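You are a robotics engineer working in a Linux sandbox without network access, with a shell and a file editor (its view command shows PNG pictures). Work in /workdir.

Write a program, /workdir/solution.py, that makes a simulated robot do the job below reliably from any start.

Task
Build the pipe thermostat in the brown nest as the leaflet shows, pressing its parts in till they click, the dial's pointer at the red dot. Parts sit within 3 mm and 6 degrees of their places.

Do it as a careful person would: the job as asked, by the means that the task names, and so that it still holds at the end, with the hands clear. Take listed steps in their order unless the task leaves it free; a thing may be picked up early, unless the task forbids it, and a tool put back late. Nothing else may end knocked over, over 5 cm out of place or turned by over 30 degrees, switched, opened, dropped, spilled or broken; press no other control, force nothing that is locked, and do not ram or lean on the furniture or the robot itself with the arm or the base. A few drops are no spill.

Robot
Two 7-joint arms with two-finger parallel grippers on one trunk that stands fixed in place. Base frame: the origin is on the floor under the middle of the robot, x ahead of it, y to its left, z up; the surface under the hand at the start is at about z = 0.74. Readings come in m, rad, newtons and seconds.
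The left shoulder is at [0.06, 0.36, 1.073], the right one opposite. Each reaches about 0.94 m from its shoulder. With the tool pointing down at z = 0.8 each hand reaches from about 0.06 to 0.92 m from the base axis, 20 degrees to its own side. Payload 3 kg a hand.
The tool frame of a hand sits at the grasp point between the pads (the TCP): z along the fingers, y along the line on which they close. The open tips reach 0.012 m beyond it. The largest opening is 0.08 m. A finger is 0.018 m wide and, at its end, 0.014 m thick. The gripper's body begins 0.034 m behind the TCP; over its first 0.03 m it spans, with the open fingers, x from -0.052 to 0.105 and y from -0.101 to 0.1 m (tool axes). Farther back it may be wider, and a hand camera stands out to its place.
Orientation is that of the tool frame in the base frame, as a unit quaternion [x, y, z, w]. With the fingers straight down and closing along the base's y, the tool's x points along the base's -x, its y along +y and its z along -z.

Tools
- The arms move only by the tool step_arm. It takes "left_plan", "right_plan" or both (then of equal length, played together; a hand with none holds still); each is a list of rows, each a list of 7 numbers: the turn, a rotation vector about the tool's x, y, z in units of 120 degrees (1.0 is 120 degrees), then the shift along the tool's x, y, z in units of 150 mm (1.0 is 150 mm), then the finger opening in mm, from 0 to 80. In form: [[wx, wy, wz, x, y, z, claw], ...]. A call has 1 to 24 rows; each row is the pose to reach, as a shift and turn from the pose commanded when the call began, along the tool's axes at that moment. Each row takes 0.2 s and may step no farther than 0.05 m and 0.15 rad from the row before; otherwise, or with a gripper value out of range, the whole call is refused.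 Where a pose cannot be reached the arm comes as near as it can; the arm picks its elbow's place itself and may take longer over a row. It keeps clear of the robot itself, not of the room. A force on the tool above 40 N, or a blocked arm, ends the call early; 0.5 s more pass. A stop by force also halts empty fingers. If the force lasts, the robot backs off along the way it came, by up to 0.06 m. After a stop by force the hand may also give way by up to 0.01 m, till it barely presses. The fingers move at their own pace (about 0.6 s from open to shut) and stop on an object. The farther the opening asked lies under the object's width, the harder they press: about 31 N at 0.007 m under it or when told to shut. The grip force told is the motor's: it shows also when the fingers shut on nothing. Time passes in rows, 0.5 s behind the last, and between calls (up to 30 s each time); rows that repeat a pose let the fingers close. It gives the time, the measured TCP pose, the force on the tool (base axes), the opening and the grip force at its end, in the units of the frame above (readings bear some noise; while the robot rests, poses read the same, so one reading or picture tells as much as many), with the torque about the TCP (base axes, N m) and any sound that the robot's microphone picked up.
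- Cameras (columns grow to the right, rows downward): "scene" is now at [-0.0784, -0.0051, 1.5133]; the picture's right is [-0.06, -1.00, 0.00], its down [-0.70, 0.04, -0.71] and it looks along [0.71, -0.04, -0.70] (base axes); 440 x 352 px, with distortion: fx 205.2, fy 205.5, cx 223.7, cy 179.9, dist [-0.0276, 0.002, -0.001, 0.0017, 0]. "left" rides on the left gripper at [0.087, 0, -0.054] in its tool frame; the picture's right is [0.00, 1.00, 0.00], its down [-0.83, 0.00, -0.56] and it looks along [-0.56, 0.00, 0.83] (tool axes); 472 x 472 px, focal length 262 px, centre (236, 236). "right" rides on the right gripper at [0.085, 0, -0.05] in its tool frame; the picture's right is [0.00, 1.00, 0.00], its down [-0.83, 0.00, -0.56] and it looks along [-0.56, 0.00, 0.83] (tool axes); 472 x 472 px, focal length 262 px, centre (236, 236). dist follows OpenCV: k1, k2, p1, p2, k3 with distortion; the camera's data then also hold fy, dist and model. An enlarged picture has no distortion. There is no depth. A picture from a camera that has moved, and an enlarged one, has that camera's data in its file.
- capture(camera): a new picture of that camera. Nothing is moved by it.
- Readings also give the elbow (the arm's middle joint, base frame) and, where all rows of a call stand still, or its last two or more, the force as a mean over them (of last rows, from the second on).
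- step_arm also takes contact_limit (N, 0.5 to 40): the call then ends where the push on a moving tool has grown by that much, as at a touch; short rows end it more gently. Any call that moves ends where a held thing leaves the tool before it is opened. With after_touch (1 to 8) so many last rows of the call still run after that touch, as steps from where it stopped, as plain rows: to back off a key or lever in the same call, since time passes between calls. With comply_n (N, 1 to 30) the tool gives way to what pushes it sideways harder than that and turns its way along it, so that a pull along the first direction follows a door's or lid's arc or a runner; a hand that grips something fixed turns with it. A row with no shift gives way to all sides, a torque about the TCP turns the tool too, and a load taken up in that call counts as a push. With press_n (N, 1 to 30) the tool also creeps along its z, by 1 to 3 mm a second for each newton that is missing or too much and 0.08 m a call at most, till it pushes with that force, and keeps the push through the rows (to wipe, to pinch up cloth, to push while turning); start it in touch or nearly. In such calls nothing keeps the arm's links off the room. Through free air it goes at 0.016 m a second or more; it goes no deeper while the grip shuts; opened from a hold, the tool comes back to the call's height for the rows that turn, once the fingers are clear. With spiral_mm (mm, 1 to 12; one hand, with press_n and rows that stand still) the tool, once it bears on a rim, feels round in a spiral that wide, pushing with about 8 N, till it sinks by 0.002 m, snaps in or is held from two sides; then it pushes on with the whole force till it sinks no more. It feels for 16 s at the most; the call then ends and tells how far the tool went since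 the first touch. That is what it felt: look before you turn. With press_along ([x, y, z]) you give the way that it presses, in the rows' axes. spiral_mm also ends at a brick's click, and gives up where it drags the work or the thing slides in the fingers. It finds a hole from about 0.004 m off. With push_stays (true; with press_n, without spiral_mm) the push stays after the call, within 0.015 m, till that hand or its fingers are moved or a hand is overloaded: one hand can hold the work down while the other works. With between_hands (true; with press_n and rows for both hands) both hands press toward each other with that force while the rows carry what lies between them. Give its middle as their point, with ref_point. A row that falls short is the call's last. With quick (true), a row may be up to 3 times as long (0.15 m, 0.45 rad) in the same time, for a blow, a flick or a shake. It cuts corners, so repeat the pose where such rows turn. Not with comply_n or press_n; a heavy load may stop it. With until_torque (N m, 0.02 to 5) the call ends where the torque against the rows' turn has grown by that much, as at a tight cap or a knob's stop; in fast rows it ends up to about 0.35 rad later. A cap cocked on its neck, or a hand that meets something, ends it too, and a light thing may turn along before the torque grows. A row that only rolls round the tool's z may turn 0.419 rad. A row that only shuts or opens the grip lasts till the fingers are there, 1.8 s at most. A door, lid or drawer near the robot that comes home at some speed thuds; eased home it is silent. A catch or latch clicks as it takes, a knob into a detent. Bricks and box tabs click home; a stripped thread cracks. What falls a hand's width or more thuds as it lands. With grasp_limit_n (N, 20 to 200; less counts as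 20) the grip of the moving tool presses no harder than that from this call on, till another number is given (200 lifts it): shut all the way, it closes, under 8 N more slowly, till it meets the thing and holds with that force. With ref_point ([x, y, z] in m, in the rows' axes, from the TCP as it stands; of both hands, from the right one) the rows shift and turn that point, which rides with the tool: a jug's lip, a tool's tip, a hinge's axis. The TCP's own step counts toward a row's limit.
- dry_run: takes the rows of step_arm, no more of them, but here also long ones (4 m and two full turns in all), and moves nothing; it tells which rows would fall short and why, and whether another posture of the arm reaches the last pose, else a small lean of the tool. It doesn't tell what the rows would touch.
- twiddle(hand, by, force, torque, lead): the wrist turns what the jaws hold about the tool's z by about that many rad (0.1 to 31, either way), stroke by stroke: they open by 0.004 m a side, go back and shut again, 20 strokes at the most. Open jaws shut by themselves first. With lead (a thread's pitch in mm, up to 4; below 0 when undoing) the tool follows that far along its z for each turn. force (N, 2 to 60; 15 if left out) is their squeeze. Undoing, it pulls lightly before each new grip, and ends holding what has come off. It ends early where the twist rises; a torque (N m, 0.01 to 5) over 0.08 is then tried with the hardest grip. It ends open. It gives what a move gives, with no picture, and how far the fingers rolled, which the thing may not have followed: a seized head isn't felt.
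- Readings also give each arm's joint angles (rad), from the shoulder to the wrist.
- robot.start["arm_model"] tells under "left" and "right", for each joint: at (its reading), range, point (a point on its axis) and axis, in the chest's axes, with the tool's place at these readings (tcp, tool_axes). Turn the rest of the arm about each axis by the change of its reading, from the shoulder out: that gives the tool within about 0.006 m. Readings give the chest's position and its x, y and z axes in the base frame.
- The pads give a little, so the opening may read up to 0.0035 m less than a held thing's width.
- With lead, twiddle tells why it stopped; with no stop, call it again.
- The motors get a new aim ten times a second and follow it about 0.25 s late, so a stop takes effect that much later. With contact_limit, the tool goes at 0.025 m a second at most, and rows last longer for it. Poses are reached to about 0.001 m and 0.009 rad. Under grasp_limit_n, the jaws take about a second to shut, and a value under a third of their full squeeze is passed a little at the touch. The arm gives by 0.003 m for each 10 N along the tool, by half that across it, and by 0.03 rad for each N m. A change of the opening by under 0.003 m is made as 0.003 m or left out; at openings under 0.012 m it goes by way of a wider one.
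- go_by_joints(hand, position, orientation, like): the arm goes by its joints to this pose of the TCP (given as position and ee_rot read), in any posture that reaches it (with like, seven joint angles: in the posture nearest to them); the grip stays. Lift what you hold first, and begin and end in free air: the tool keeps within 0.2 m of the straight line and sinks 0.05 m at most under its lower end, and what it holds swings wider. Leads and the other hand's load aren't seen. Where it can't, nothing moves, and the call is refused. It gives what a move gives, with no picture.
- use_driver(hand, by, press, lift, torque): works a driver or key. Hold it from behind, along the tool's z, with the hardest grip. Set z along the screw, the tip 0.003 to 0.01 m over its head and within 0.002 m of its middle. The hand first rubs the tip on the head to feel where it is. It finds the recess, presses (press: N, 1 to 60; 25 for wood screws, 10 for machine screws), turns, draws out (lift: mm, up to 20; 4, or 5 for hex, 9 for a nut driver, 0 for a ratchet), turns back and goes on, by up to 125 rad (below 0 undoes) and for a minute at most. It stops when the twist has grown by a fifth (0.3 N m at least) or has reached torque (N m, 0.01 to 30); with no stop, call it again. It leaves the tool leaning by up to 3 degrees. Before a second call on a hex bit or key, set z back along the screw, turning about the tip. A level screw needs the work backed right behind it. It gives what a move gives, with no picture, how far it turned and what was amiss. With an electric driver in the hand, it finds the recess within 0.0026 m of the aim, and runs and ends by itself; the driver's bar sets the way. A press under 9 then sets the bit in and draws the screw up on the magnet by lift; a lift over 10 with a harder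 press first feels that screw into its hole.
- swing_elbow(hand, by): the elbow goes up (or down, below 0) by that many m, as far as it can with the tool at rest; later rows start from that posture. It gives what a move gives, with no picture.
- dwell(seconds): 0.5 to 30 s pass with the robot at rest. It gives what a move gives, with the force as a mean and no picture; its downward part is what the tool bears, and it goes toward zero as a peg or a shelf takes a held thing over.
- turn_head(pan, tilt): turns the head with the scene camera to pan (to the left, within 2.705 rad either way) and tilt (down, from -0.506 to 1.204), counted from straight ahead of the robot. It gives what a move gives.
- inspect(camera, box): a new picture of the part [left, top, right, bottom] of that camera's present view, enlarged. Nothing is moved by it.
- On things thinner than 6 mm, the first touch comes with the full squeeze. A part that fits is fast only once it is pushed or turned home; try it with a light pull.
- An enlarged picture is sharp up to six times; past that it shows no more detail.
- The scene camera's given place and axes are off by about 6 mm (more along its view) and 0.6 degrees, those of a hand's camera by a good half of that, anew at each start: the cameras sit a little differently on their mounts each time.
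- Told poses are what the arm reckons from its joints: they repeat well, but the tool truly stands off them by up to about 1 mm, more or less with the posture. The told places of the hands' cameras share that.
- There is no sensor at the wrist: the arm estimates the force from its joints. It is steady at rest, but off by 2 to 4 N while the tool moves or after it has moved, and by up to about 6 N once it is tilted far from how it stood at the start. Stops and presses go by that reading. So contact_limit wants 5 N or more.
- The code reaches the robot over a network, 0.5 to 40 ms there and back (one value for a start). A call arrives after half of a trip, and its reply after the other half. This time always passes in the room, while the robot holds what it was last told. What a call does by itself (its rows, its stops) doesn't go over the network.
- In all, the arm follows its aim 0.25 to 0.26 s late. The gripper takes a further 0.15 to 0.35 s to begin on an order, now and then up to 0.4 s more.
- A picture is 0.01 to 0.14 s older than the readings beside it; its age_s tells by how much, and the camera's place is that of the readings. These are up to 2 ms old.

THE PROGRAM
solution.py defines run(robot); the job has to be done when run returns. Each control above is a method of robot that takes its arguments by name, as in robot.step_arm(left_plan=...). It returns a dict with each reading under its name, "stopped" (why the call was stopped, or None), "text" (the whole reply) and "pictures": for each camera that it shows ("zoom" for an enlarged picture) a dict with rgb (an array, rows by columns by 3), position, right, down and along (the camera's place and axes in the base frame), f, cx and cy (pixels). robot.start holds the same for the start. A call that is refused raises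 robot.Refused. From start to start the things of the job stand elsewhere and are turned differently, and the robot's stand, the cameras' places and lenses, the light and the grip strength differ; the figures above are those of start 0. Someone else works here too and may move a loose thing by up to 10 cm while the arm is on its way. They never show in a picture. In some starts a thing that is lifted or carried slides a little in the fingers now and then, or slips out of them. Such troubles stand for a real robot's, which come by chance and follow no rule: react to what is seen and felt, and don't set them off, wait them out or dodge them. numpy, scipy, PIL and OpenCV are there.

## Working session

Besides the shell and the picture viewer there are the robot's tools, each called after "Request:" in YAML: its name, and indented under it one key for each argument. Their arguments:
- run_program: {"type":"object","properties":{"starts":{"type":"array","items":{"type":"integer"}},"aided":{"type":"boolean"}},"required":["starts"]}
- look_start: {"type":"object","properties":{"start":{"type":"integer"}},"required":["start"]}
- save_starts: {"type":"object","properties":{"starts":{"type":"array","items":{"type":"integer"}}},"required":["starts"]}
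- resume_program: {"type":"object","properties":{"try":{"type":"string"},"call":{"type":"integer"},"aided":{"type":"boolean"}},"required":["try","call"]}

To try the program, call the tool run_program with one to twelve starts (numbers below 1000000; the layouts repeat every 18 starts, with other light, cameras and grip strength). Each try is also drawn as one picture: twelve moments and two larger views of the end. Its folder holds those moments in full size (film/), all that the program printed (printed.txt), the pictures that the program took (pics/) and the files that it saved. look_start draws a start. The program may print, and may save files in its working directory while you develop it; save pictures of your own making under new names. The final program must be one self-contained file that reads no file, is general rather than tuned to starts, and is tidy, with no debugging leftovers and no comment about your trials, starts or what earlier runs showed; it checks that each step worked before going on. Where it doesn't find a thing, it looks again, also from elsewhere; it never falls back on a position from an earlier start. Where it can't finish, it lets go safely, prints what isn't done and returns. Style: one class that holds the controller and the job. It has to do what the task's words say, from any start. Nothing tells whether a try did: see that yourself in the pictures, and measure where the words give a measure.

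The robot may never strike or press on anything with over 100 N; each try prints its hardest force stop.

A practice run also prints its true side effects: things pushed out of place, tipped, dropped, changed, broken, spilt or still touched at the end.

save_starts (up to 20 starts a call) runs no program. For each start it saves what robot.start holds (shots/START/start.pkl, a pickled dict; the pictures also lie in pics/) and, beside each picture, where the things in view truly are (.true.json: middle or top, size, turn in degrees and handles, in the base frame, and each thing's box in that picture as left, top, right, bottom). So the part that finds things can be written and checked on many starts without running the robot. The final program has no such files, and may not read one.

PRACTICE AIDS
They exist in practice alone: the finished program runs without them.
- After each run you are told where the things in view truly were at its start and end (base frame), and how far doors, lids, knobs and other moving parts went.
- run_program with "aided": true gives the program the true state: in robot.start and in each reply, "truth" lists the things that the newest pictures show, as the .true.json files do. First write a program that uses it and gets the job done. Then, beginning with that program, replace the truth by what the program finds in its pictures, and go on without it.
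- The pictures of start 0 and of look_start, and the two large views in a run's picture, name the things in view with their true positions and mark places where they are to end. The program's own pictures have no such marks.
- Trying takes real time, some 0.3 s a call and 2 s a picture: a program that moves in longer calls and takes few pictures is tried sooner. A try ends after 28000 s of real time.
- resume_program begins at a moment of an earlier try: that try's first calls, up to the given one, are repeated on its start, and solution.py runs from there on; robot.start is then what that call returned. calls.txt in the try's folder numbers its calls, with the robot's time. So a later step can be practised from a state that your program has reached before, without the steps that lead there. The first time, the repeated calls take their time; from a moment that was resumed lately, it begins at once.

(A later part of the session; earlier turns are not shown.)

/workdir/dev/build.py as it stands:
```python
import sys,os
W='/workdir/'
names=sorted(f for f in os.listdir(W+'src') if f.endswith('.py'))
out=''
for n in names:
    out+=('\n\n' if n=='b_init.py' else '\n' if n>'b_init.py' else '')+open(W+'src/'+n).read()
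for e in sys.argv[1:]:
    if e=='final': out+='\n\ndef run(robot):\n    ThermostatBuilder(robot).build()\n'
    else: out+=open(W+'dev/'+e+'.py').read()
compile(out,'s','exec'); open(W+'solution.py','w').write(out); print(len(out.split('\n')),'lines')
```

Request:
run_program:
  starts: [142,160,132,133,134,135,136,137,138,139,140,141]
  aided: false

```text
start 142: the program ran to its end; ended at 770 s after 428 calls; force stops 0; side effects: none; picture: runs/039_start142/film.png
truly, at the start (base frame, m): black base shell middle [0.847, 0.357, 0.748], turned -113.0 degrees; brown bimetal switch middle [0.67, 0.16, 0.754], turned 52.0 degrees; white terminal block middle [0.722, 0.34, 0.749], turned -99.0 degrees; orange pilot light middle [0.842, 0.242, 0.746], turned 58.0 degrees; black cable grommet middle [0.71, -0.02, 0.749], turned 40.0 degrees; cream cover middle [0.795, -0.176, 0.754], turned 7.0 degrees; black dial middle [0.838, -0.313, 0.747], turned -106.0 degrees
truly, at the end (base frame, m): black base shell middle [0.82, 0.03, 0.758], turned -90.0 degrees; brown bimetal switch middle [0.82, 0.059, 0.775], turned -90.0 degrees; white terminal block middle [0.82, 0.003, 0.765], turned 90.0 degrees; orange pilot light middle [0.82, 0.025, 0.773], turned 107.0 degrees; black cable grommet middle [0.82, -0.02, 0.769], turned -90.0 degrees; cream cover middle [0.82, 0.035, 0.773], turned -90.0 degrees; black dial middle [0.82, 0.061, 0.795], turned -90.0 degrees; yellow test lead middle [0.719, -0.52, 0.742]
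The thermostat is built.
home 1111111 957s

start 160: the program ran to its end; ended at 970 s after 500 calls; force stops 0; side effects: none; picture: runs/039_start160/film.png
truly, at the start (base frame, m): black base shell middle [0.848, 0.357, 0.748], turned -113.0 degrees; brown bimetal switch middle [0.67, 0.159, 0.754], turned 52.0 degrees; white terminal block middle [0.722, 0.34, 0.749], turned -99.0 degrees; orange pilot light middle [0.842, 0.241, 0.746], turned 58.0 degrees; black cable grommet middle [0.71, -0.02, 0.749], turned 40.0 degrees; cream cover middle [0.795, -0.177, 0.754], turned 7.0 degrees; black dial middle [0.838, -0.314, 0.747], turned -106.0 degrees; red test lead middle [0.723, -0.61, 0.742]; yellow test lead middle [0.719, -0.52, 0.742]
truly, at the end (base frame, m): black base shell middle [0.821, 0.03, 0.758], turned -90.0 degrees; brown bimetal switch middle [0.821, 0.059, 0.775], turned -90.0 degrees; white terminal block middle [0.821, 0.003, 0.765], turned -90.0 degrees; orange pilot light middle [0.821, 0.025, 0.773], turned 105.0 degrees; black cable grommet middle [0.821, -0.02, 0.769], turned -90.0 degrees; cream cover middle [0.821, 0.035, 0.773], turned -90.0 degrees; black dial middle [0.821, 0.061, 0.795], turned -90.0 degrees; yellow test lead middle [0.719, -0.52, 0.742]
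The thermostat is built.
home 1111111 1315s

start 132: the program ran to its end; ended at 552 s after 329 calls; force stops 0; side effects: none; picture: runs/039_start132/film.png
truly, at the start (base frame, m): black base shell middle [0.626, 0.28, 0.748], turned 127.0 degrees; brown bimetal switch middle [0.803, 0.362, 0.754], turned 120.0 degrees; white terminal block middle [0.749, 0.24, 0.749], turned 89.0 degrees; orange pilot light middle [0.783, -0.245, 0.746], turned 79.0 degrees; black cable grommet middle [0.872, -0.013, 0.749], turned 43.0 degrees; cream cover middle [0.649, 0.105, 0.754], turned -111.0 degrees; black dial middle [0.715, -0.144, 0.747], turned -128.0 degrees; yellow test lead middle [0.669, -0.47, 0.742]; yellow sample thermostat middle [0.782, -0.448, 0.745], turned -90.0 degrees
truly, at the end (base frame, m): black base shell middle [0.771, 0.079, 0.758], turned -90.0 degrees; brown bimetal switch middle [0.771, 0.108, 0.775], turned -90.0 degrees; white terminal block middle [0.771, 0.052, 0.765], turned 90.0 degrees; orange pilot light middle [0.771, 0.074, 0.773], turned -91.0 degrees; black cable grommet middle [0.771, 0.029, 0.769], turned -90.0 degrees; cream cover middle [0.771, 0.084, 0.773], turned -90.0 degrees; black dial middle [0.771, 0.11, 0.795], turned -91.0 degrees; yellow test lead middle [0.669, -0.47, 0.742]; red test lead middle [0.673, -0.56, 0.742]
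The thermostat is built.
home 1111111 735s

start 133: the program ran to its end; ended at 436 s after 262 calls; force stops 0; side effects: none; picture: runs/039_start133/film.png
truly, at the start (base frame, m): black base shell middle [0.814, 0.192, 0.748], turned 60.0 degrees; brown bimetal switch middle [0.848, 0.049, 0.754], turned 112.0 degrees; white terminal block middle [0.678, 0.189, 0.749], turned -123.0 degrees; orange pilot light middle [0.68, -0.075, 0.746], turned 122.0 degrees; black cable grommet middle [0.69, -0.007, 0.749], turned 151.0 degrees; cream cover middle [0.819, -0.381, 0.754], turned 155.0 degrees; black dial middle [0.69, -0.17, 0.747], turned -26.0 degrees; yellow test lead middle [0.669, -0.57, 0.742]; yellow sample thermostat middle [0.782, -0.548, 0.745], turned -90.0 degrees
truly, at the end (base frame, m): black base shell middle [0.77, -0.021, 0.758], turned -90.0 degrees; brown bimetal switch middle [0.77, 0.008, 0.775], turned -90.0 degrees; white terminal block middle [0.77, -0.048, 0.765], turned 90.0 degrees; orange pilot light middle [0.77, -0.026, 0.773], turned -87.0 degrees; black cable grommet middle [0.77, -0.071, 0.769], turned -90.0 degrees; cream cover middle [0.77, -0.016, 0.773], turned -90.0 degrees; black dial middle [0.77, 0.01, 0.795], turned -92.0 degrees; yellow test lead middle [0.669, -0.57, 0.742]
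The thermostat is built.
home 1111111 625s

start 134: the program ran to its end; ended at 510 s after 302 calls; force stops 0; side effects: none; picture: runs/039_start134/film.png
truly, at the start (base frame, m): black base shell middle [0.752, 0.201, 0.748], turned -82.0 degrees; brown bimetal switch middle [0.754, 0.378, 0.754], turned 179.0 degrees; white terminal block middle [0.847, 0.119, 0.749], turned 157.0 degrees; orange pilot light middle [0.764, -0.248, 0.746], turned -115.0 degrees; black cable grommet middle [0.674, -0.053, 0.749], turned 118.0 degrees; cream cover middle [0.652, -0.202, 0.754], turned -59.0 degrees; black dial middle [0.783, -0.344, 0.747], turned 19.0 degrees; yellow test lead middle [0.669, -0.57, 0.742]; yellow sample thermostat middle [0.782, -0.548, 0.745], turned -90.0 degrees
truly, at the end (base frame, m): black base shell middle [0.77, -0.02, 0.758], turned -90.0 degrees; brown bimetal switch middle [0.77, 0.009, 0.775], turned -90.0 degrees; white terminal block middle [0.77, -0.047, 0.765], turned -90.0 degrees; orange pilot light middle [0.77, -0.025, 0.773], turned 118.0 degrees; black cable grommet middle [0.77, -0.071, 0.769], turned -90.0 degrees; cream cover middle [0.77, -0.015, 0.773], turned -90.0 degrees; black dial middle [0.77, 0.011, 0.795], turned -92.0 degrees; yellow test lead middle [0.669, -0.57, 0.742]
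The thermostat is built.
home 1111111 697s

start 135: the program ran to its end; ended at 469 s after 280 calls; force stops 0; side effects: none; picture: runs/039_start135/film.png
truly, at the start (base frame, m): black base shell middle [0.648, 0.289, 0.748], turned 157.0 degrees; brown bimetal switch middle [0.868, 0.253, 0.754], turned -71.0 degrees; white terminal block middle [0.879, 0.127, 0.749], turned -21.0 degrees; orange pilot light middle [0.626, 0.178, 0.746], turned -111.0 degrees; black cable grommet middle [0.733, 0.012, 0.749], turned 145.0 degrees; cream cover middle [0.76, -0.053, 0.754], turned -169.0 degrees; black dial middle [0.658, -0.179, 0.747], turned 96.0 degrees; yellow test lead middle [0.669, -0.37, 0.742]; yellow sample thermostat middle [0.782, -0.348, 0.745], turned -90.0 degrees; yellow test plug middle [0.78, -0.392, 0.745], turned -90.0 degrees; red test lead middle [0.673, -0.46, 0.742]; red sample thermostat middle [0.79, -0.438, 0.745], turned -90.0 degrees; red test plug middle [0.788, -0.482, 0.745], turned -90.0 degrees
truly, at the end (base frame, m): black base shell middle [0.771, 0.18, 0.758], turned -90.0 degrees; brown bimetal switch middle [0.771, 0.209, 0.775], turned -90.0 degrees; white terminal block middle [0.771, 0.153, 0.765], turned -90.0 degrees; orange pilot light middle [0.771, 0.175, 0.773], turned -96.0 degrees; black cable grommet middle [0.771, 0.129, 0.769], turned -90.0 degrees; cream cover middle [0.771, 0.185, 0.773], turned -90.0 degrees; black dial middle [0.771, 0.211, 0.795], turned -89.0 degrees; yellow test lead middle [0.669, -0.37, 0.742]; red test lead middle [0.673, -0.46, 0.742]
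The thermostat is built.
home 1111111 678s

start 136: the program ran to its end; ended at 522 s after 307 calls; force stops 0; side effects: none; picture: runs/039_start136/film.png
truly, at the start (base frame, m): black base shell middle [0.674, 0.237, 0.748], turned 97.0 degrees; brown bimetal switch middle [0.804, 0.223, 0.754], turned 44.0 degrees; white terminal block middle [0.704, 0.394, 0.749], turned 152.0 degrees; orange pilot light middle [0.72, -0.128, 0.746], turned -100.0 degrees; black cable grommet middle [0.624, -0.161, 0.749], turned 104.0 degrees; cream cover middle [0.622, 0.067, 0.754], turned 158.0 degrees; black dial middle [0.68, -0.209, 0.747], turned -133.0 degrees; yellow test lead middle [0.669, -0.52, 0.742]
truly, at the end (base frame, m): black base shell middle [0.77, 0.029, 0.758], turned -90.0 degrees; brown bimetal switch middle [0.77, 0.058, 0.775], turned -90.0 degrees; white terminal block middle [0.77, 0.002, 0.765], turned -90.0 degrees; orange pilot light middle [0.77, 0.024, 0.773], turned -160.0 degrees; black cable grommet middle [0.77, -0.021, 0.769], turned -90.0 degrees; cream cover middle [0.77, 0.034, 0.773], turned -90.0 degrees; black dial middle [0.77, 0.06, 0.795], turned -92.0 degrees; yellow test lead middle [0.669, -0.52, 0.742]
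The thermostat is built.
home 1111111 693s

start 137: the program ran to its end; ended at 453 s after 278 calls; force stops 0; side effects: none; picture: runs/039_start137/film.png
truly, at the start (base frame, m): black base shell middle [0.766, 0.183, 0.748], turned 37.0 degrees; brown bimetal switch middle [0.676, -0.141, 0.754], turned 175.0 degrees; white terminal block middle [0.662, 0.066, 0.749], turned -107.0 degrees; orange pilot light middle [0.776, -0.277, 0.746], turned 147.0 degrees; black cable grommet middle [0.829, -0.175, 0.749], turned -145.0 degrees; cream cover middle [0.782, -0.372, 0.754], turned -96.0 degrees; black dial middle [0.669, -0.216, 0.747], turned 140.0 degrees
truly, at the end (base frame, m): black base shell middle [0.77, -0.02, 0.758], turned -90.0 degrees; brown bimetal switch middle [0.77, 0.009, 0.775], turned -90.0 degrees; white terminal block middle [0.77, -0.047, 0.765], turned 90.0 degrees; orange pilot light middle [0.77, -0.025, 0.773], turned -92.0 degrees; black cable grommet middle [0.77, -0.07, 0.769], turned -90.0 degrees; cream cover middle [0.77, -0.015, 0.773], turned -90.0 degrees; black dial middle [0.77, 0.011, 0.795], turned -89.0 degrees; yellow test lead middle [0.669, -0.57, 0.742]
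The thermostat is built.
home 1111111 633s

start 138: the program ran to its end; ended at 469 s after 275 calls; force stops 0; side effects: none; picture: runs/039_start138/film.png
truly, at the start (base frame, m): black base shell middle [0.703, 0.175, 0.748], turned 85.0 degrees; brown bimetal switch middle [0.819, 0.123, 0.754], turned 150.0 degrees; white terminal block middle [0.823, 0.204, 0.749], turned 9.0 degrees; orange pilot light middle [0.859, -0.213, 0.746], turned 157.0 degrees; black cable grommet middle [0.785, -0.282, 0.749], turned 122.0 degrees; cream cover middle [0.673, -0.338, 0.754], turned 169.0 degrees; black dial middle [0.841, -0.344, 0.747], turned 125.0 degrees; yellow test lead middle [0.669, -0.57, 0.742]; yellow sample thermostat middle [0.782, -0.548, 0.745], turned -90.0 degrees; yellow test plug middle [0.779, -0.592, 0.745], turned -90.0 degrees
truly, at the end (base frame, m): black base shell middle [0.77, -0.021, 0.758], turned -90.0 degrees; brown bimetal switch middle [0.77, 0.008, 0.775], turned -90.0 degrees; white terminal block middle [0.77, -0.048, 0.765], turned 90.0 degrees; orange pilot light middle [0.77, -0.026, 0.773], turned -71.0 degrees; black cable grommet middle [0.77, -0.071, 0.769], turned -90.0 degrees; cream cover middle [0.77, -0.016, 0.773], turned -90.0 degrees; black dial middle [0.77, 0.01, 0.795], turned -92.0 degrees; yellow test lead middle [0.669, -0.57, 0.742]
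The thermostat is built.
home 1111111 642s

start 139: the program ran to its end; ended at 529 s after 310 calls; force stops 0; side effects: none; picture: runs/039_start139/film.png
truly, at the start (base frame, m): black base shell middle [0.76, 0.213, 0.748], turned 139.0 degrees; brown bimetal switch middle [0.83, -0.148, 0.754], turned 172.0 degrees; white terminal block middle [0.786, 0.356, 0.749], turned 157.0 degrees; orange pilot light middle [0.889, -0.265, 0.746], turned 15.0 degrees; black cable grommet middle [0.668, -0.013, 0.749], turned -85.0 degrees; cream cover middle [0.753, -0.256, 0.754], turned 76.0 degrees; black dial middle [0.604, -0.234, 0.747], turned 95.0 degrees; yellow test lead middle [0.669, -0.57, 0.742]; red test lead middle [0.673, -0.66, 0.742]
truly, at the end (base frame, m): black base shell middle [0.77, -0.021, 0.758], turned -90.0 degrees; brown bimetal switch middle [0.771, 0.008, 0.775], turned -90.0 degrees; white terminal block middle [0.77, -0.048, 0.765], turned 90.0 degrees; orange pilot light middle [0.77, -0.026, 0.773], turned -72.0 degrees; black cable grommet middle [0.77, -0.071, 0.769], turned -90.0 degrees; cream cover middle [0.77, -0.016, 0.773], turned -90.0 degrees; black dial middle [0.771, 0.01, 0.795], turned -91.0 degrees; yellow test lead middle [0.669, -0.57, 0.742]
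The thermostat is built.
home 1111111 735s

start 140: the program ran to its end; ended at 508 s after 307 calls; force stops 0; side effects: none; picture: runs/039_start140/film.png
truly, at the start (base frame, m): black base shell middle [0.615, 0.048, 0.748], turned 84.0 degrees; brown bimetal switch middle [0.748, 0.368, 0.754], turned -90.0 degrees; white terminal block middle [0.625, 0.162, 0.749], turned -12.0 degrees; orange pilot light middle [0.729, 0.182, 0.746], turned 112.0 degrees; black cable grommet middle [0.769, -0.128, 0.749], turned 5.0 degrees; cream cover middle [0.681, -0.146, 0.754], turned 24.0 degrees; black dial middle [0.711, -0.307, 0.747], turned -112.0 degrees; yellow test lead middle [0.669, -0.52, 0.742]; yellow sample thermostat middle [0.782, -0.498, 0.745], turned -90.0 degrees; yellow test plug middle [0.78, -0.542, 0.745], turned -90.0 degrees; red test lead middle [0.673, -0.61, 0.742]; red sample thermostat middle [0.79, -0.588, 0.745], turned -90.0 degrees
truly, at the end (base frame, m): black base shell middle [0.77, 0.03, 0.758], turned -90.0 degrees; brown bimetal switch middle [0.77, 0.059, 0.775], turned -90.0 degrees; white terminal block middle [0.77, 0.003, 0.765], turned -90.0 degrees; orange pilot light middle [0.77, 0.025, 0.773], turned 72.0 degrees; black cable grommet middle [0.77, -0.021, 0.769], turned -91.0 degrees; cream cover middle [0.77, 0.035, 0.773], turned -90.0 degrees; black dial middle [0.77, 0.061, 0.795], turned -92.0 degrees; yellow test lead middle [0.669, -0.52, 0.742]
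The thermostat is built.
home 1111111 698s

start 141: the program ran to its end; ended at 523 s after 303 calls; force stops 0; side effects: none; picture: runs/039_start141/film.png
truly, at the start (base frame, m): black base shell middle [0.793, 0.368, 0.748], turned -164.0 degrees; brown bimetal switch middle [0.799, 0.239, 0.754], turned 83.0 degrees; white terminal block middle [0.709, 0.26, 0.749], turned 33.0 degrees; orange pilot light middle [0.864, -0.18, 0.746], turned -84.0 degrees; black cable grommet middle [0.761, -0.21, 0.749], turned -37.0 degrees; cream cover middle [0.663, -0.103, 0.754], turned 125.0 degrees; black dial middle [0.822, -0.122, 0.747], turned 45.0 degrees; yellow test lead middle [0.669, -0.47, 0.742]; yellow sample thermostat middle [0.782, -0.448, 0.745], turned -90.0 degrees; yellow test plug middle [0.78, -0.492, 0.745], turned -90.0 degrees; red test lead middle [0.673, -0.56, 0.742]; red sample thermostat middle [0.79, -0.538, 0.745], turned -90.0 degrees
truly, at the end (base frame, m): black base shell middle [0.77, 0.08, 0.758], turned -90.0 degrees; brown bimetal switch middle [0.77, 0.109, 0.775], turned -90.0 degrees; white terminal block middle [0.77, 0.053, 0.765], turned -90.0 degrees; orange pilot light middle [0.77, 0.075, 0.773], turned -91.0 degrees; black cable grommet middle [0.77, 0.03, 0.769], turned -90.0 degrees; cream cover middle [0.77, 0.085, 0.773], turned -90.0 degrees; black dial middle [0.77, 0.111, 0.795], turned -89.0 degrees; yellow test lead middle [0.669, -0.47, 0.742]; red test lead middle [0.673, -0.56, 0.742]
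The thermostat is built.
home 1111111 710s
```

```bash
cd /workdir && for d in runs/039_*; do echo "${d:14} clicks $(grep -c '## pressed.* click' $d/log.txt) noclick $(grep '## pressed.*NOCLICK' $d/log.txt | grep -vc 'base shell') slips $(grep -c 'left the tool' $d/log.txt) rough $(grep -c ROUGH $d/log.txt) refused $(grep -c REFUSED $d/log.txt) adjust $(grep -c ADJUST $d/log.txt)"; done; python dev/bounce.py 039 | cut -c1-130; grep "## plan\|## survey\|TRAVEL FAILED\|left the tool" runs/039_start160/log.txt | cut -c1-62 | sed "s/{'dir.*//; s/## //" | paste -sd'|' | cut -c1-2200
```

```text
132 clicks 6 noclick 0 slips 0 rough 0 refused 0 adjust 0
133 clicks 6 noclick 0 slips 0 rough 0 refused 0 adjust 0
134 clicks 6 noclick 0 slips 0 rough 0 refused 0 adjust 0
135 clicks 6 noclick 0 slips 0 rough 0 refused 0 adjust 0
136 clicks 6 noclick 0 slips 0 rough 0 refused 0 adjust 0
137 clicks 6 noclick 0 slips 0 rough 0 refused 0 adjust 0
138 clicks 6 noclick 0 slips 0 rough 0 refused 0 adjust 0
139 clicks 6 noclick 0 slips 0 rough 0 refused 0 adjust 0
140 clicks 6 noclick 1 slips 0 rough 0 refused 0 adjust 0
141 clicks 6 noclick 0 slips 0 rough 0 refused 0 adjust 0
142 clicks 6 noclick 0 slips 3 rough 0 refused 5 adjust 0
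160 clicks 6 noclick 0 slips 3 rough 2 refused 1 adjust 0
039_start142 switch   go_b from [658 170 807] end [682 192 808] tgt [682 192 807] found [654 162] dist 40
039_start142 terminal go_b from [717 233 812] end [713 235 807] tgt [712 234 807] found [601 303] dist 131
039_start142 terminal step from [710 235 811] end [710 236 792] tgt None found [745 233] dist 35
039_start160 switch   go_b from [657 170 806] end [681 189 807] tgt [682 191 806] found [629  99] dist 103
039_start160 switch   go_b from [722 238 808] end [721 238 837] tgt [722 238 837] found [714 214] dist 25
039_start160 cover    go_b from [680 205 848] end [767 144 849] tgt [773 140 848] found [822 165] dist 58
survey True []|plan base shell left w45 tilt 10 yaw -113 bench |plan base shell left w45 tilt 30 yaw -60 seat |plan switch left w44 tilt 0 yaw 142 bench |84 go_by_joints {'hand': 'left', 'position': [0.682, 0.191, 0.|TRAVEL FAILED left [727.0, 235.0, 807.04, 127.29, -127.29, |survey True []|plan switch right w28 tilt 12 yaw 168 bench |plan switch left w28 tilt 55 yaw 60 bench |134 go_by_joints {'hand': 'left', 'position': [0.722, 0.238, 0|TRAVEL FAILED left [711.96, 221.55, 835.42, -121.96, -70.51|survey True []|plan switch left w28 tilt 55 yaw -96 bench |plan switch left w40 tilt 10 yaw -60 seat |plan terminal block left w30 tilt -0 yaw -107 bench |plan terminal block left w30 tilt -35 yaw -150 bench |plan terminal block left w18 tilt 20 yaw -30 seat |plan pilot light left w12 tilt -30 yaw 59 bench |plan pilot light left w12 tilt -20 yaw -120 seat |plan grommet right w20 tilt 0 yaw -140 bench |plan grommet right w20 tilt -35 yaw 60 seat |plan cover right w52 tilt -20 yaw 7 bench |plan cover left w52 tilt 25 yaw -120 seat |351 go_by_joints {'hand': 'left', 'position': [0.773, 0.14, 0.|TRAVEL FAILED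 left [820.28, 41.36, 838.29, 113.86, -113.48,|survey True []|plan cover left w28 tilt -10 yaw -6 ROUGH |survey True []|plan cover left w52 tilt -35 yaw 144 ROUGH |survey True []|plan cover right w52 tilt -0 yaw -5 bench |plan cover right w52 tilt 0 yaw 175 bench |survey True []|plan cover right w52 tilt 10 yaw -6 bench |plan cover left w52 tilt -25 yaw -60 seat |plan dial right w31 tilt -25 yaw 28 seat 
```

View /workdir/runs/039_start160/film.png

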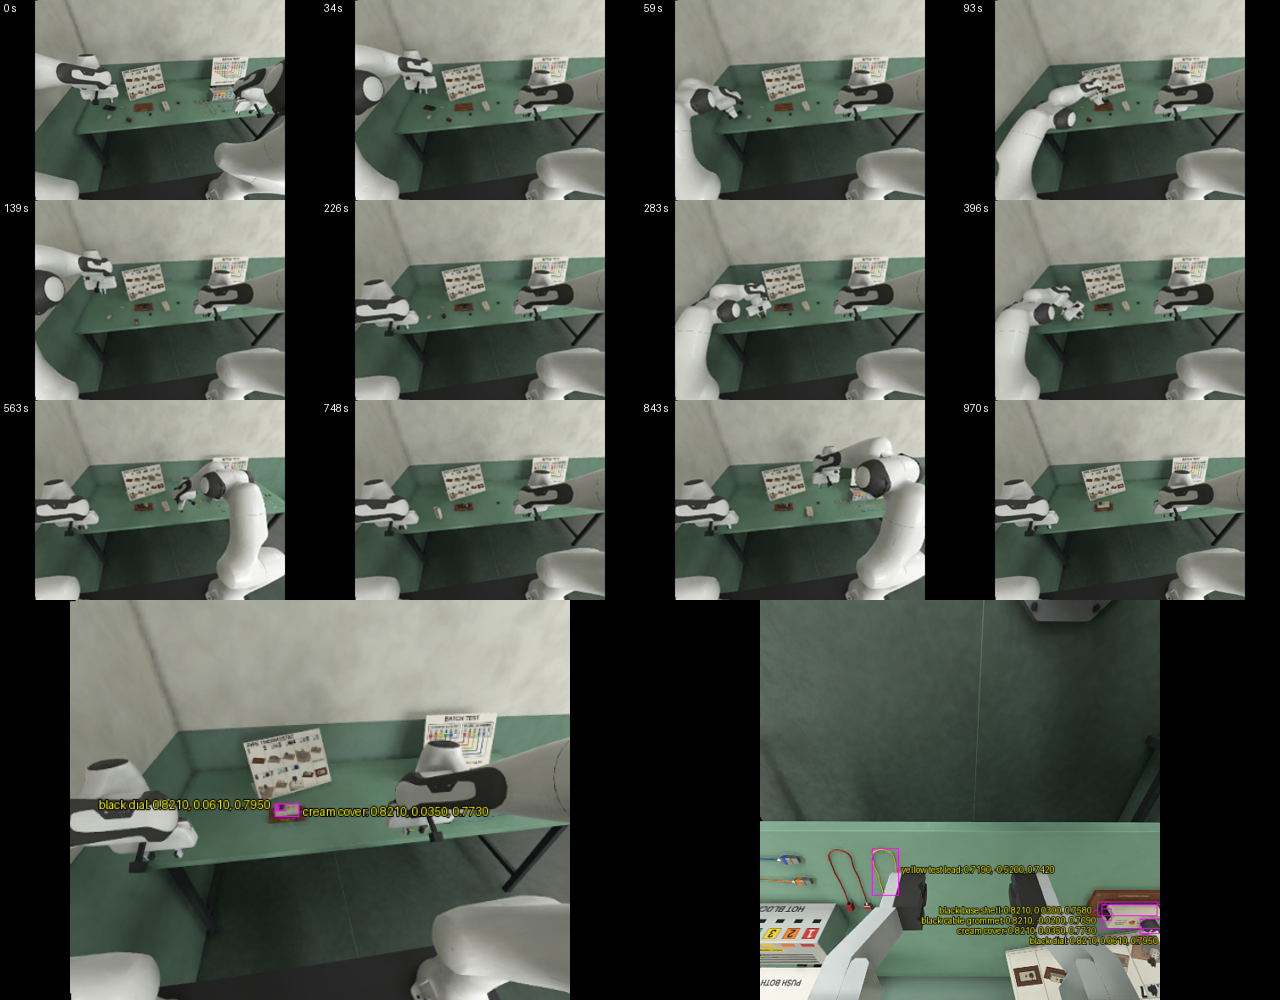

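```bash
cd /workdir && for k in 039_start142 039_start160; do n=$(grep -n "left the tool" runs/$k/log.txt | head -1 | cut -d: -f1); sed -n "$((n-6)),$((n))p" runs/$k/log.txt | sed "s/'orientation.*}//" | cut -c1-300; echo; done; sed -n 236,245p runs/038_start124/log.txt | sed "s/'orientation.*}//" | cut -c1-220; grep -B7 "## pressed.*NOCLICK" runs/039_start140/log.txt | tail -8 | cut -c1-230
```

```text
80 step_arm {'left_plan': '9 rows last [-0.0, -0.0, 0.0, 0.0, -0.0, 35.0, 50.0]', 'contact_limit': 8} -> t125.6 [658.9, 170.5, 757.8] F[0.2, -0.3, 2.4] w50.2 g0 
81 step_arm {'left_plan': '5 rows last [0.0, 0.0, 0.0, 0.0, 0.0, 0.0, 0.0]'} -> t127.3 [658.9, 170.5, 757.8] F[0.4, -0.8, 2.3] w43.7 g38 
82 step_arm {'left_plan': '7 rows last [0.0, 0.0, 0.0, -0.0, 0.0, -50.0, 0.0]'} -> t129.2 [658.2, 169.8, 807.2] F[-1.5, -0.9, 1.9] w43.7 g38 
83 inspect {'camera': 'left', 'box': [80, 162, 380, 462]}  
## fit083_12 refit_load switch s0.91 n450 [0.17, -0.08, 0.11, 0.1, 0.1, 0.13]
## dest [0.722 0.243 0.754]
84 go_by_joints {'hand': 'left', 'position': [0.682, 0.192, 0.807], 'like': [0.184, 0.665, 0.083, 1.834, -0.083, 0.646, -1.698],  -> t132.6 [681.8, 191.7, 807.5] F[-0.7, -0.4, 1.2] w0.0 g28 stopped (left hand): the held thing left the tool; the commanded pose is now the measured one

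80 step_arm {'left_plan': '9 rows last [-0.0, -0.0, 0.0, 0.0, 0.0, 35.0, 50.0]', 'contact_limit': 8} -> t127.2 [658.3, 169.3, 757.2] F[0.4, 0.5, -0.9] w50.4 g0 
81 step_arm {'left_plan': '5 rows last [0.0, 0.0, 0.0, 0.0, 0.0, 0.0, 0.0]'} -> t128.9 [658.3, 169.4, 757.2] F[0.3, 0.7, -0.6] w43.6 g35 
82 step_arm {'left_plan': '7 rows last [0.0, 0.0, 0.0, -0.1, -0.0, -50.0, 0.0]'} -> t130.8 [657.4, 169.5, 806.5] F[0.2, 0.5, -3.1] w43.6 g35 
83 inspect {'camera': 'left', 'box': [92, 169, 384, 461]}  
## fit083_12 refit_load switch s0.91 n453 [0.08, -0.05, -0.01, 0.14, -0.04, -0.04]
## dest [0.725 0.241 0.754]
84 go_by_joints {'hand': 'left', 'position': [0.682, 0.191, 0.806], 'like': [0.185, 0.668, 0.084, 1.83, -0.085, 0.647, -1.695],  -> t134.1 [681.3, 188.8, 807.0] F[0.3, 0.8, -0.5] w0.0 g26 stopped (left hand): the held thing left the tool; the commanded pose is now the measured one

161 step_arm {'left_plan': '9 rows last [-0.0, -0.0, 0.0, 0.1, 0.0, 35.0, 50.0]', 'contact_limit': 8} -> t314.8 [658.0, 170.1, 757.9] F[-1.4, 1.5, 1.9] w50.3 g0 
162 step_arm {'left_plan': '5 rows last [0.0, 0.0, 0.0, 0.0, 0.0, 0.0, 0.0]'} -> t316.7 [658.0, 170.1, 757.9] F[-1.2, 1.4, 1.9] w43.5 g37 
163 step_arm {'left_plan': '7 rows last [0.0, 0.0, 0.0, -0.1, 0.0, -50.0, 0.0]'} -> t318.6 [658.6, 169.9, 808.3] F[-0.1, -0.7, -2.8] w43.5 g37 
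164 inspect {'camera': 'left', 'box': [87, 177, 371, 461]}  
## fit164_16 refit_load switch s0.91 n451 [0.83, -0.18, -0.63, 0.04, -0.18, -0.05]
## dest [0.722 0.241 0.754]
165 go_by_joints {'hand': 'left', 'position': [0.682, 0.191, 0.808], 'like': [0.187, 0.666, 0.081, 1.829, -0.078, 0.654, -1.701],  -> t322.1 [682.5, 191.0, 807.3] F[-1.2, -0.1, -0.3] w43.5 g37 
166 go_by_joints {'hand': 'left', 'position': [0.704, 0.213, 0.807], 'like': [0.187, 0.703, 0.041, 1.758, -0.039, 0.684, 0.028],  -> t325.1 [703.4, 212.7, 807.3] F[-1.5, 0.0, -1.4] w43.5 g37 
167 go_by_joints {'hand': 'left', 'position': [0.724, 0.235, 0.807], 'like': [0.186, 0.741, 0.0, 1.688, -0.0, 0.713, 1.757],  -> t328.2 [723.7, 235.0, 806.8] F[0.9, -1.2, -0.5] w43.5 g37 
168 inspect {'camera': 'left', 'box': [86, 176, 372, 462]}  
233 step_arm {'right_plan': '4 rows last [-0.2, 0.7, -0.1, 0.4, -0.1, 9.9, 0.0]', 'contact_limit': 8} -> t393.3 [770.8, -17.3, 793.9] F[-1.6, 0.0, 0.1] w19.2 g33 
234 step_arm {'right_plan': '9 rows last [0.0, 0.0, 0.0, 0.1, -0.0, 13.0, 0.0]', 'contact_limit': 6} -> t395.3 [770.7, -17.1, 789.2] F[-0.4, 0.7, 0.7] w19.2 g33 stopped in row 7 (right hand): the force on the tool changed by as mu
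235 step_arm {'right_plan': '8 rows last [0.0, 0.0, 0.0, 0.0, 0.0, 0.0, 0.0]', 'press_n': 7, 'press_along': [0.013, -0.004, 1.0], 'comply_n': 2} -> t397.4 [770.7, -17.3, 789.2] F[-0.4, 1.3, 7.8] w19.2 g33 
236 inspect {'camera': 'right', 'box': [152, 234, 316, 398]}  
## fit236_68 refit_load grommet s0.94 n36 [0.06, 0.01, -0.07, -0.13, 0.22, 0.16]
237 step_arm {'right_plan': '4 rows last [0.0, 0.0, 0.0, 0.0, 0.0, 0.0, 0.0]', 'press_n': 10, 'press_along': [0.016, 0.001, 1.0], 'spiral_mm': 3} -> t402.3 [769.5, -14.0, 787.4] F[-0.8, 0.7, 1.0] w19.2 g33 the right tool went sinc
238 go_by_joints {'hand': 'right', 'position': [0.77, -0.014, 0.787], 'like': [0.438, 1.206, 0.028, 0.873, -0.017, 1.058, -1.119], 'orientation': [0.708, -0.706, -0.004, -0.004]} -> t403.0 [769.6, -14.0, 787.7] F[-0.6, 0.6, 1.1] w
## pressed grommet False NOCLICK part in frame [-1.14, -0.74, 5.37, 0.06, -0.38, -0.02]
```

```bash
cd /workdir && python dev/build.py final && cp solution.py dev/final_040.py && awk 'length>120' solution.py | wc -l && grep -nc "^class " solution.py && grep -niE "open\(|pickle|truth|start ?[0-9]|trial|debug|TODO" solution.py; diff dev/final_035.py solution.py | grep '^>' | cut -c1-125; python - <<'EOF'
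import ast,re
s=open('/workdir/solution.py').read(); t=ast.parse(s)
names=[n.name for n in ast.walk(t) if isinstance(n,ast.FunctionDef)]+[x.id for n in t.body if isinstance(n,ast.Assign) for tg in n.targets for x in ast.walk(tg) if isinstance(x,ast.Name)]
print('unused:',[n for n in names if len(re.findall(r'\b'+n+r'\b',s))<2])
EOF
```

```text
1658 lines
0
1
>         free = [all(depth_in(body, cloud).max() < -0.3 * MM for body in form.bodies) for cloud in carried(poses, own)]
>     def route(self, hand, target, rise=0.0, back=0.0, nearest=0.0):
>         """Stops and postures of a way that rises, and draws back as far as x = nearest; None if it is not clear."""
>         stops = [pose([*(np.clip(end[0, 3] - nearest, 0, back) * unit(self.shoulder[hand] - end[:2, 3])), rise]) @ end
>                  for end in ends if rise]
>         limits = [0.0] if self.load is None else [self.front + 0.1, 0.0]  # a held part stays over the bench if it can
>             for nearest, (rise, back) in product(limits, WAYS):
>                 route = self.route(hand, target, rise, back, nearest)
>             if self.route(hand, self.aim[hand]) is not None:
>                 middle = project(view, moved(found.place, sought.form.middle)) / len(view.rgb)
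>                 if found.seen > 20 and found.support > best.support and np.abs(middle - 0.5).max() < 0.46:
>         hand, views = "left" if where[1] > 0 else "right", []
>         for tilt, yaw in product((-8, -28), (0, 75, -75, 40, -40, 120, -120)):
>             if len(views) < 3 and self.travel(hand, pose(where) @ upright(yaw * DEG, tilt * DEG) @ pose(-Z * 0.14)):
>         """A few bare spots with room for a part: first well back from the bench's edge, then in the open near it."""
>         grid, spots = map_grid(), []
>         roomy = np.where(bare > part.form.radius + 0.025, np.minimum(room, 0.12), -np.inf)
>         safe = roomy + 1.2 * np.minimum(grid[..., 0] - self.front, 0.12) * np.minimum(room / 0.07, 1)
>         for (merit, depth), y in product(((safe, 0.12), (roomy, 0.08)), (-0.2, 0, 0.2)):
>             best = (merit - 0.4 * np.linalg.norm(grid - (self.front + depth, y), axis=-1)).argmax()
>             spot = grid.reshape(-1, 2)[best]
>             if np.isfinite(merit.flat[best]) and all(np.linalg.norm(spot - other) > 0.01 for other in spots):
>                 spots.append(spot)
>         return spots
> 
>     def hazards(self, part, places):
>         """What it costs to work where a part that slips may bounce over the bench's edge or out of easy reach."""
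>         ahead = carried(np.reshape(places, (-1, 4, 4)), part.form.middle[None])[:, 0, 0]
>         return 0.4 * np.clip((0.11 - np.minimum(ahead - self.front, FARTHEST - 0.08 - ahead)) / 0.06, 0, 1)
>         costs[costs > max(2.5, costs.min() + 0.6)] = np.inf
>             remaining[1:] = 1 + self.hazards(part, spare) + (costs[1:] + onward).min((1, 2))
>                 askew = 2 * np.arccos(places[:, 2, 2].clip(-1, 1)) + 1.6 * np.abs(places[:, 2, 1])
>                 moves.append(self.cheapest(grips, alike, source, costs, places, 1 + askew + self.hazards(part, places)))
>         spare = [Record(place=place, remaining=2 - place[2, 2] + self.hazards(part, place)[0])
unused: ['run', '__init__']
```

Request:
run_program:
  starts: [143,144,145,146,147,148,149,150,151,152,153,154]
  aided: false

```text
start 143: the program ran to its end; ended at 431 s after 259 calls; force stops 0; side effects: none; picture: runs/040_start143/film.png
truly, at the start (base frame, m): black base shell middle [0.805, 0.206, 0.748], turned -163.0 degrees; brown bimetal switch middle [0.616, 0.162, 0.754], turned -98.0 degrees; white terminal block middle [0.77, 0.339, 0.749], turned -35.0 degrees; orange pilot light middle [0.845, -0.095, 0.746], turned 11.0 degrees; black cable grommet middle [0.835, -0.14, 0.749], turned 175.0 degrees; cream cover middle [0.654, -0.212, 0.754], turned 163.0 degrees; black dial middle [0.82, -0.391, 0.747], turned -117.0 degrees
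truly, at the end (base frame, m): black base shell middle [0.77, -0.02, 0.758], turned -90.0 degrees; brown bimetal switch middle [0.77, 0.009, 0.775], turned -90.0 degrees; white terminal block middle [0.77, -0.047, 0.765], turned 90.0 degrees; orange pilot light middle [0.77, -0.025, 0.773], turned -90.0 degrees; black cable grommet middle [0.77, -0.071, 0.769], turned -90.0 degrees; cream cover middle [0.77, -0.015, 0.773], turned -90.0 degrees; black dial middle [0.77, 0.011, 0.795], turned -91.0 degrees; yellow test lead middle [0.669, -0.57, 0.742]
The thermostat is built.

start 144: the program ran to its end; ended at 680 s after 364 calls; force stops 0; side effects: none; picture: runs/040_start144/film.png
truly, at the start (base frame, m): black base shell middle [0.733, 0.208, 0.748], turned -167.0 degrees; brown bimetal switch middle [0.844, 0.358, 0.754], turned -146.0 degrees; white terminal block middle [0.64, -0.034, 0.749], turned -127.0 degrees; orange pilot light middle [0.58, -0.018, 0.746], turned -158.0 degrees; black cable grommet middle [0.663, -0.148, 0.749], turned 65.0 degrees; cream cover middle [0.8, -0.394, 0.754], turned -23.0 degrees; black dial middle [0.737, -0.225, 0.747], turned 12.0 degrees
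truly, at the end (base frame, m): black base shell middle [0.77, -0.021, 0.758], turned -90.0 degrees; brown bimetal switch middle [0.77, 0.008, 0.775], turned -90.0 degrees; orange pilot light middle [0.77, -0.026, 0.773], turned 106.0 degrees; black cable grommet middle [0.77, -0.071, 0.769], turned -90.0 degrees; cream cover middle [0.77, -0.016, 0.773], turned -90.0 degrees; black dial middle [0.77, 0.01, 0.795], turned -90.0 degrees; yellow test lead middle [0.669, -0.57, 0.742]
The thermostat is built.

start 145: the program ran to its end; ended at 1028 s after 509 calls; force stops 0; side effects: none; picture: runs/040_start145/film.png
truly, at the start (base frame, m): black base shell middle [0.667, 0.37, 0.748], turned 100.0 degrees; brown bimetal switch middle [0.81, 0.266, 0.754], turned -72.0 degrees; white terminal block middle [0.787, 0.338, 0.749], turned 10.0 degrees; orange pilot light middle [0.867, 0.047, 0.746], turned -70.0 degrees; black cable grommet middle [0.677, -0.321, 0.749], turned -80.0 degrees; cream cover middle [0.674, -0.07, 0.754], turned -179.0 degrees; black dial middle [0.76, -0.174, 0.747], turned 57.0 degrees; yellow test lead middle [0.669, -0.47, 0.742]; yellow sample thermostat middle [0.782, -0.448, 0.745], turned -90.0 degrees
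truly, at the end (base frame, m): black base shell middle [0.771, 0.08, 0.758], turned -90.0 degrees; brown bimetal switch middle [0.771, 0.109, 0.775], turned -90.0 degrees; white terminal block middle [0.771, 0.053, 0.765], turned 90.0 degrees; orange pilot light middle [0.771, 0.075, 0.773], turned -89.0 degrees; black cable grommet middle [0.771, 0.03, 0.769], turned -90.0 degrees; cream cover middle [0.771, 0.085, 0.773], turned -90.0 degrees; black dial middle [0.771, 0.112, 0.796], turned -89.0 degrees; yellow test lead middle [0.669, -0.47, 0.742]; red test lead middle [0.673, -0.56, 0.742]
The thermostat is built.

start 146: the program ran to its end; ended at 668 s after 372 calls; force stops 0; side effects: none; picture: runs/040_start146/film.png
truly, at the start (base frame, m): black base shell middle [0.777, 0.259, 0.748], turned -163.0 degrees; brown bimetal switch middle [0.879, 0.352, 0.754], turned 118.0 degrees; white terminal block middle [0.632, 0.16, 0.749], turned -31.0 degrees; orange pilot light middle [0.605, 0.068, 0.746], turned -95.0 degrees; black cable grommet middle [0.756, -0.064, 0.749], turned -82.0 degrees; cream cover middle [0.724, -0.167, 0.754], turned 143.0 degrees; black dial middle [0.862, -0.291, 0.747], turned -26.0 degrees; yellow test lead middle [0.669, -0.47, 0.742]; yellow sample thermostat middle [0.782, -0.448, 0.745], turned -90.0 degrees; yellow test plug middle [0.78, -0.492, 0.745], turned -90.0 degrees; red test lead middle [0.673, -0.56, 0.742]
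truly, at the end (base frame, m): black base shell middle [0.77, 0.08, 0.758], turned -90.0 degrees; brown bimetal switch middle [0.77, 0.109, 0.775], turned -90.0 degrees; white terminal block middle [0.77, 0.053, 0.765], turned -90.0 degrees; orange pilot light middle [0.77, 0.075, 0.773], turned -32.0 degrees; black cable grommet middle [0.77, 0.029, 0.769], turned -90.0 degrees; cream cover middle [0.77, 0.085, 0.773], turned -90.0 degrees; black dial middle [0.77, 0.111, 0.795], turned -90.0 degrees; yellow test lead middle [0.669, -0.47, 0.742]; red test lead middle [0.673, -0.56, 0.742]
The thermostat is built.

start 147: the program ran to its end; ended at 479 s after 277 calls; force stops 0; side effects: none; picture: runs/040_start147/film.png
truly, at the start (base frame, m): black base shell middle [0.789, 0.346, 0.748], turned 42.0 degrees; brown bimetal switch middle [0.617, 0.105, 0.754], turned 163.0 degrees; white terminal block middle [0.726, 0.254, 0.749], turned -180.0 degrees; orange pilot light middle [0.766, -0.242, 0.746], turned -157.0 degrees; black cable grommet middle [0.827, -0.164, 0.749], turned 136.0 degrees; cream cover middle [0.689, -0.166, 0.754], turned 23.0 degrees; black dial middle [0.823, -0.324, 0.747], turned -38.0 degrees; yellow test lead middle [0.669, -0.57, 0.742]
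truly, at the end (base frame, m): black base shell middle [0.77, -0.021, 0.758], turned -90.0 degrees; brown bimetal switch middle [0.77, 0.008, 0.775], turned -90.0 degrees; white terminal block middle [0.77, -0.048, 0.765], turned 90.0 degrees; orange pilot light middle [0.77, -0.026, 0.773], turned 94.0 degrees; black cable grommet middle [0.77, -0.071, 0.769], turned -90.0 degrees; cream cover middle [0.77, -0.016, 0.773], turned -90.0 degrees; black dial middle [0.77, 0.01, 0.795], turned -91.0 degrees; yellow test lead middle [0.669, -0.57, 0.742]
The thermostat is built.

start 148: the program ran to its end; ended at 429 s after 259 calls; force stops 0; side effects: none; picture: runs/040_start148/film.png
truly, at the start (base frame, m): black base shell middle [0.671, 0.143, 0.748], turned -21.0 degrees; brown bimetal switch middle [0.848, 0.094, 0.754], turned -89.0 degrees; white terminal block middle [0.783, 0.132, 0.749], turned -107.0 degrees; orange pilot light middle [0.814, -0.235, 0.746], turned -39.0 degrees; black cable grommet middle [0.754, -0.367, 0.749], turned 122.0 degrees; cream cover middle [0.632, -0.092, 0.754], turned -12.0 degrees; black dial middle [0.74, -0.298, 0.747], turned -98.0 degrees; yellow test lead middle [0.669, -0.57, 0.742]; yellow sample thermostat middle [0.782, -0.548, 0.745], turned -90.0 degrees
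truly, at the end (base frame, m): black base shell middle [0.77, -0.021, 0.758], turned -90.0 degrees; brown bimetal switch middle [0.77, 0.008, 0.775], turned -90.0 degrees; white terminal block middle [0.77, -0.048, 0.765], turned -90.0 degrees; orange pilot light middle [0.77, -0.026, 0.773], turned -87.0 degrees; black cable grommet middle [0.77, -0.071, 0.769], turned -90.0 degrees; cream cover middle [0.77, -0.016, 0.773], turned -90.0 degrees; black dial middle [0.77, 0.01, 0.795], turned -90.0 degrees; yellow test lead middle [0.669, -0.57, 0.742]
The thermostat is built.

start 149: the program ran to its end; ended at 557 s after 311 calls; force stops 0; side effects: none; picture: runs/040_start149/film.png
truly, at the start (base frame, m): black base shell middle [0.823, 0.324, 0.748], turned 38.0 degrees; brown bimetal switch middle [0.678, 0.079, 0.754], turned 178.0 degrees; white terminal block middle [0.83, 0.23, 0.749], turned -61.0 degrees; orange pilot light middle [0.829, -0.082, 0.746], turned 119.0 degrees; black cable grommet middle [0.79, -0.028, 0.749], turned 18.0 degrees; cream cover middle [0.716, -0.115, 0.754], turned -170.0 degrees; black dial middle [0.688, -0.22, 0.747], turned -127.0 degrees; yellow test lead middle [0.669, -0.47, 0.742]; yellow sample thermostat middle [0.782, -0.448, 0.745], turned -90.0 degrees; yellow test plug middle [0.78, -0.492, 0.745], turned -90.0 degrees
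truly, at the end (base frame, m): black base shell middle [0.77, 0.08, 0.758], turned -90.0 degrees; brown bimetal switch middle [0.77, 0.109, 0.775], turned -90.0 degrees; white terminal block middle [0.77, 0.053, 0.765], turned 90.0 degrees; orange pilot light middle [0.77, 0.075, 0.773], turned -91.0 degrees; black cable grommet middle [0.77, 0.03, 0.769], turned -91.0 degrees; cream cover middle [0.77, 0.085, 0.773], turned -90.0 degrees; black dial middle [0.77, 0.111, 0.795], turned -90.0 degrees; yellow test lead middle [0.669, -0.47, 0.742]; red test lead middle [0.673, -0.56, 0.742]
The thermostat is built.

start 150: the program ran to its end; ended at 629 s after 349 calls; force stops 0; side effects: none; picture: runs/040_start150/film.png
truly, at the start (base frame, m): black base shell middle [0.626, 0.28, 0.748], turned 127.0 degrees; brown bimetal switch middle [0.803, 0.362, 0.754], turned 120.0 degrees; white terminal block middle [0.749, 0.24, 0.749], turned 89.0 degrees; orange pilot light middle [0.783, -0.245, 0.746], turned 79.0 degrees; black cable grommet middle [0.872, -0.013, 0.749], turned 43.0 degrees; cream cover middle [0.649, 0.105, 0.754], turned -111.0 degrees; black dial middle [0.715, -0.144, 0.747], turned -128.0 degrees
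truly, at the end (base frame, m): black base shell middle [0.77, 0.079, 0.758], turned -90.0 degrees; brown bimetal switch middle [0.77, 0.108, 0.775], turned -90.0 degrees; white terminal block middle [0.77, 0.052, 0.765], turned 90.0 degrees; orange pilot light middle [0.77, 0.074, 0.773], turned -94.0 degrees; black cable grommet middle [0.77, 0.029, 0.769], turned -90.0 degrees; cream cover middle [0.77, 0.084, 0.773], turned -90.0 degrees; black dial middle [0.77, 0.11, 0.795], turned -89.0 degrees; yellow test lead middle [0.669, -0.47, 0.742]; red test lead middle [0.673, -0.56, 0.742]
The thermostat is built.

start 151: the program ran to its end; ended at 495 s after 296 calls; force stops 0; side effects: none; picture: runs/040_start151/film.png
truly, at the start (base frame, m): black base shell middle [0.814, 0.192, 0.748], turned 60.0 degrees; brown bimetal switch middle [0.848, 0.049, 0.754], turned 112.0 degrees; white terminal block middle [0.678, 0.189, 0.749], turned -123.0 degrees; orange pilot light middle [0.68, -0.075, 0.746], turned 122.0 degrees; black cable grommet middle [0.69, -0.007, 0.749], turned 151.0 degrees; cream cover middle [0.819, -0.381, 0.754], turned 155.0 degrees; black dial middle [0.69, -0.17, 0.747], turned -26.0 degrees
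truly, at the end (base frame, m): black base shell middle [0.77, -0.021, 0.758], turned -90.0 degrees; brown bimetal switch middle [0.77, 0.008, 0.775], turned -90.0 degrees; white terminal block middle [0.77, -0.048, 0.765], turned -90.0 degrees; orange pilot light middle [0.77, -0.026, 0.773], turned -105.0 degrees; black cable grommet middle [0.77, -0.071, 0.769], turned -90.0 degrees; cream cover middle [0.77, -0.016, 0.773], turned -90.0 degrees; black dial middle [0.77, 0.01, 0.795], turned -91.0 degrees; yellow test lead middle [0.669, -0.57, 0.742]
The thermostat is built.

start 152: the program ran to its end; ended at 678 s after 369 calls; force stops 0; side effects: none; picture: runs/040_start152/film.png
truly, at the start (base frame, m): black base shell middle [0.752, 0.2, 0.748], turned -82.0 degrees; brown bimetal switch middle [0.754, 0.378, 0.754], turned 179.0 degrees; white terminal block middle [0.847, 0.119, 0.749], turned 157.0 degrees; orange pilot light middle [0.763, -0.248, 0.746], turned -115.0 degrees; black cable grommet middle [0.674, -0.054, 0.749], turned 118.0 degrees; cream cover middle [0.652, -0.202, 0.754], turned -59.0 degrees; black dial middle [0.783, -0.344, 0.747], turned 19.0 degrees; yellow test lead middle [0.669, -0.57, 0.742]; yellow sample thermostat middle [0.782, -0.548, 0.745], turned -90.0 degrees; yellow test plug middle [0.779, -0.592, 0.745], turned -90.0 degrees
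truly, at the end (base frame, m): black base shell middle [0.77, -0.021, 0.758], turned -90.0 degrees; brown bimetal switch middle [0.77, 0.008, 0.775], turned -90.0 degrees; white terminal block middle [0.77, -0.048, 0.765], turned 90.0 degrees; orange pilot light middle [0.77, -0.026, 0.773], turned 135.0 degrees; black cable grommet middle [0.77, -0.071, 0.769], turned -90.0 degrees; cream cover middle [0.77, -0.016, 0.773], turned -90.0 degrees; black dial middle [0.77, 0.01, 0.795], turned -92.0 degrees; yellow test lead middle [0.669, -0.57, 0.742]
The thermostat is built.

start 153: the program ran to its end; ended at 528 s after 296 calls; force stops 0; side effects: none; picture: runs/040_start153/film.png
truly, at the start (base frame, m): black base shell middle [0.648, 0.289, 0.748], turned 157.0 degrees; brown bimetal switch middle [0.868, 0.253, 0.754], turned -71.0 degrees; white terminal block middle [0.879, 0.127, 0.749], turned -21.0 degrees; orange pilot light middle [0.626, 0.178, 0.746], turned -111.0 degrees; black cable grommet middle [0.733, 0.012, 0.749], turned 145.0 degrees; cream cover middle [0.76, -0.053, 0.754], turned -169.0 degrees; black dial middle [0.658, -0.179, 0.747], turned 96.0 degrees; yellow test lead middle [0.669, -0.37, 0.742]; yellow sample thermostat middle [0.782, -0.348, 0.745], turned -90.0 degrees; red test lead middle [0.673, -0.46, 0.742]
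truly, at the end (base frame, m): black base shell middle [0.77, 0.179, 0.758], turned -90.0 degrees; brown bimetal switch middle [0.77, 0.208, 0.775], turned -90.0 degrees; white terminal block middle [0.77, 0.152, 0.765], turned -90.0 degrees; orange pilot light middle [0.77, 0.174, 0.773], turned -105.0 degrees; black cable grommet middle [0.77, 0.129, 0.769], turned -90.0 degrees; cream cover middle [0.77, 0.184, 0.773], turned -90.0 degrees; black dial middle [0.77, 0.21, 0.795], turned -88.0 degrees; yellow test lead middle [0.669, -0.37, 0.742]; red test lead middle [0.673, -0.46, 0.742]
The thermostat is built.

start 154: the program ran to its end; ended at 555 s after 307 calls; force stops 0; side effects: none; picture: runs/040_start154/film.png
truly, at the start (base frame, m): black base shell middle [0.674, 0.238, 0.748], turned 97.0 degrees; brown bimetal switch middle [0.804, 0.224, 0.754], turned 44.0 degrees; white terminal block middle [0.704, 0.394, 0.749], turned 152.0 degrees; orange pilot light middle [0.72, -0.127, 0.746], turned -100.0 degrees; black cable grommet middle [0.624, -0.161, 0.749], turned 104.0 degrees; cream cover middle [0.622, 0.068, 0.754], turned 158.0 degrees; black dial middle [0.681, -0.209, 0.747], turned -133.0 degrees
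truly, at the end (base frame, m): black base shell middle [0.77, 0.03, 0.758], turned -90.0 degrees; brown bimetal switch middle [0.77, 0.059, 0.775], turned -90.0 degrees; white terminal block middle [0.77, 0.003, 0.765], turned -90.0 degrees; orange pilot light middle [0.77, 0.025, 0.773], turned 108.0 degrees; black cable grommet middle [0.77, -0.021, 0.769], turned -90.0 degrees; cream cover middle [0.77, 0.035, 0.773], turned -90.0 degrees; black dial middle [0.77, 0.061, 0.795], turned -91.0 degrees; yellow test lead middle [0.669, -0.52, 0.742]
The thermostat is built.
```

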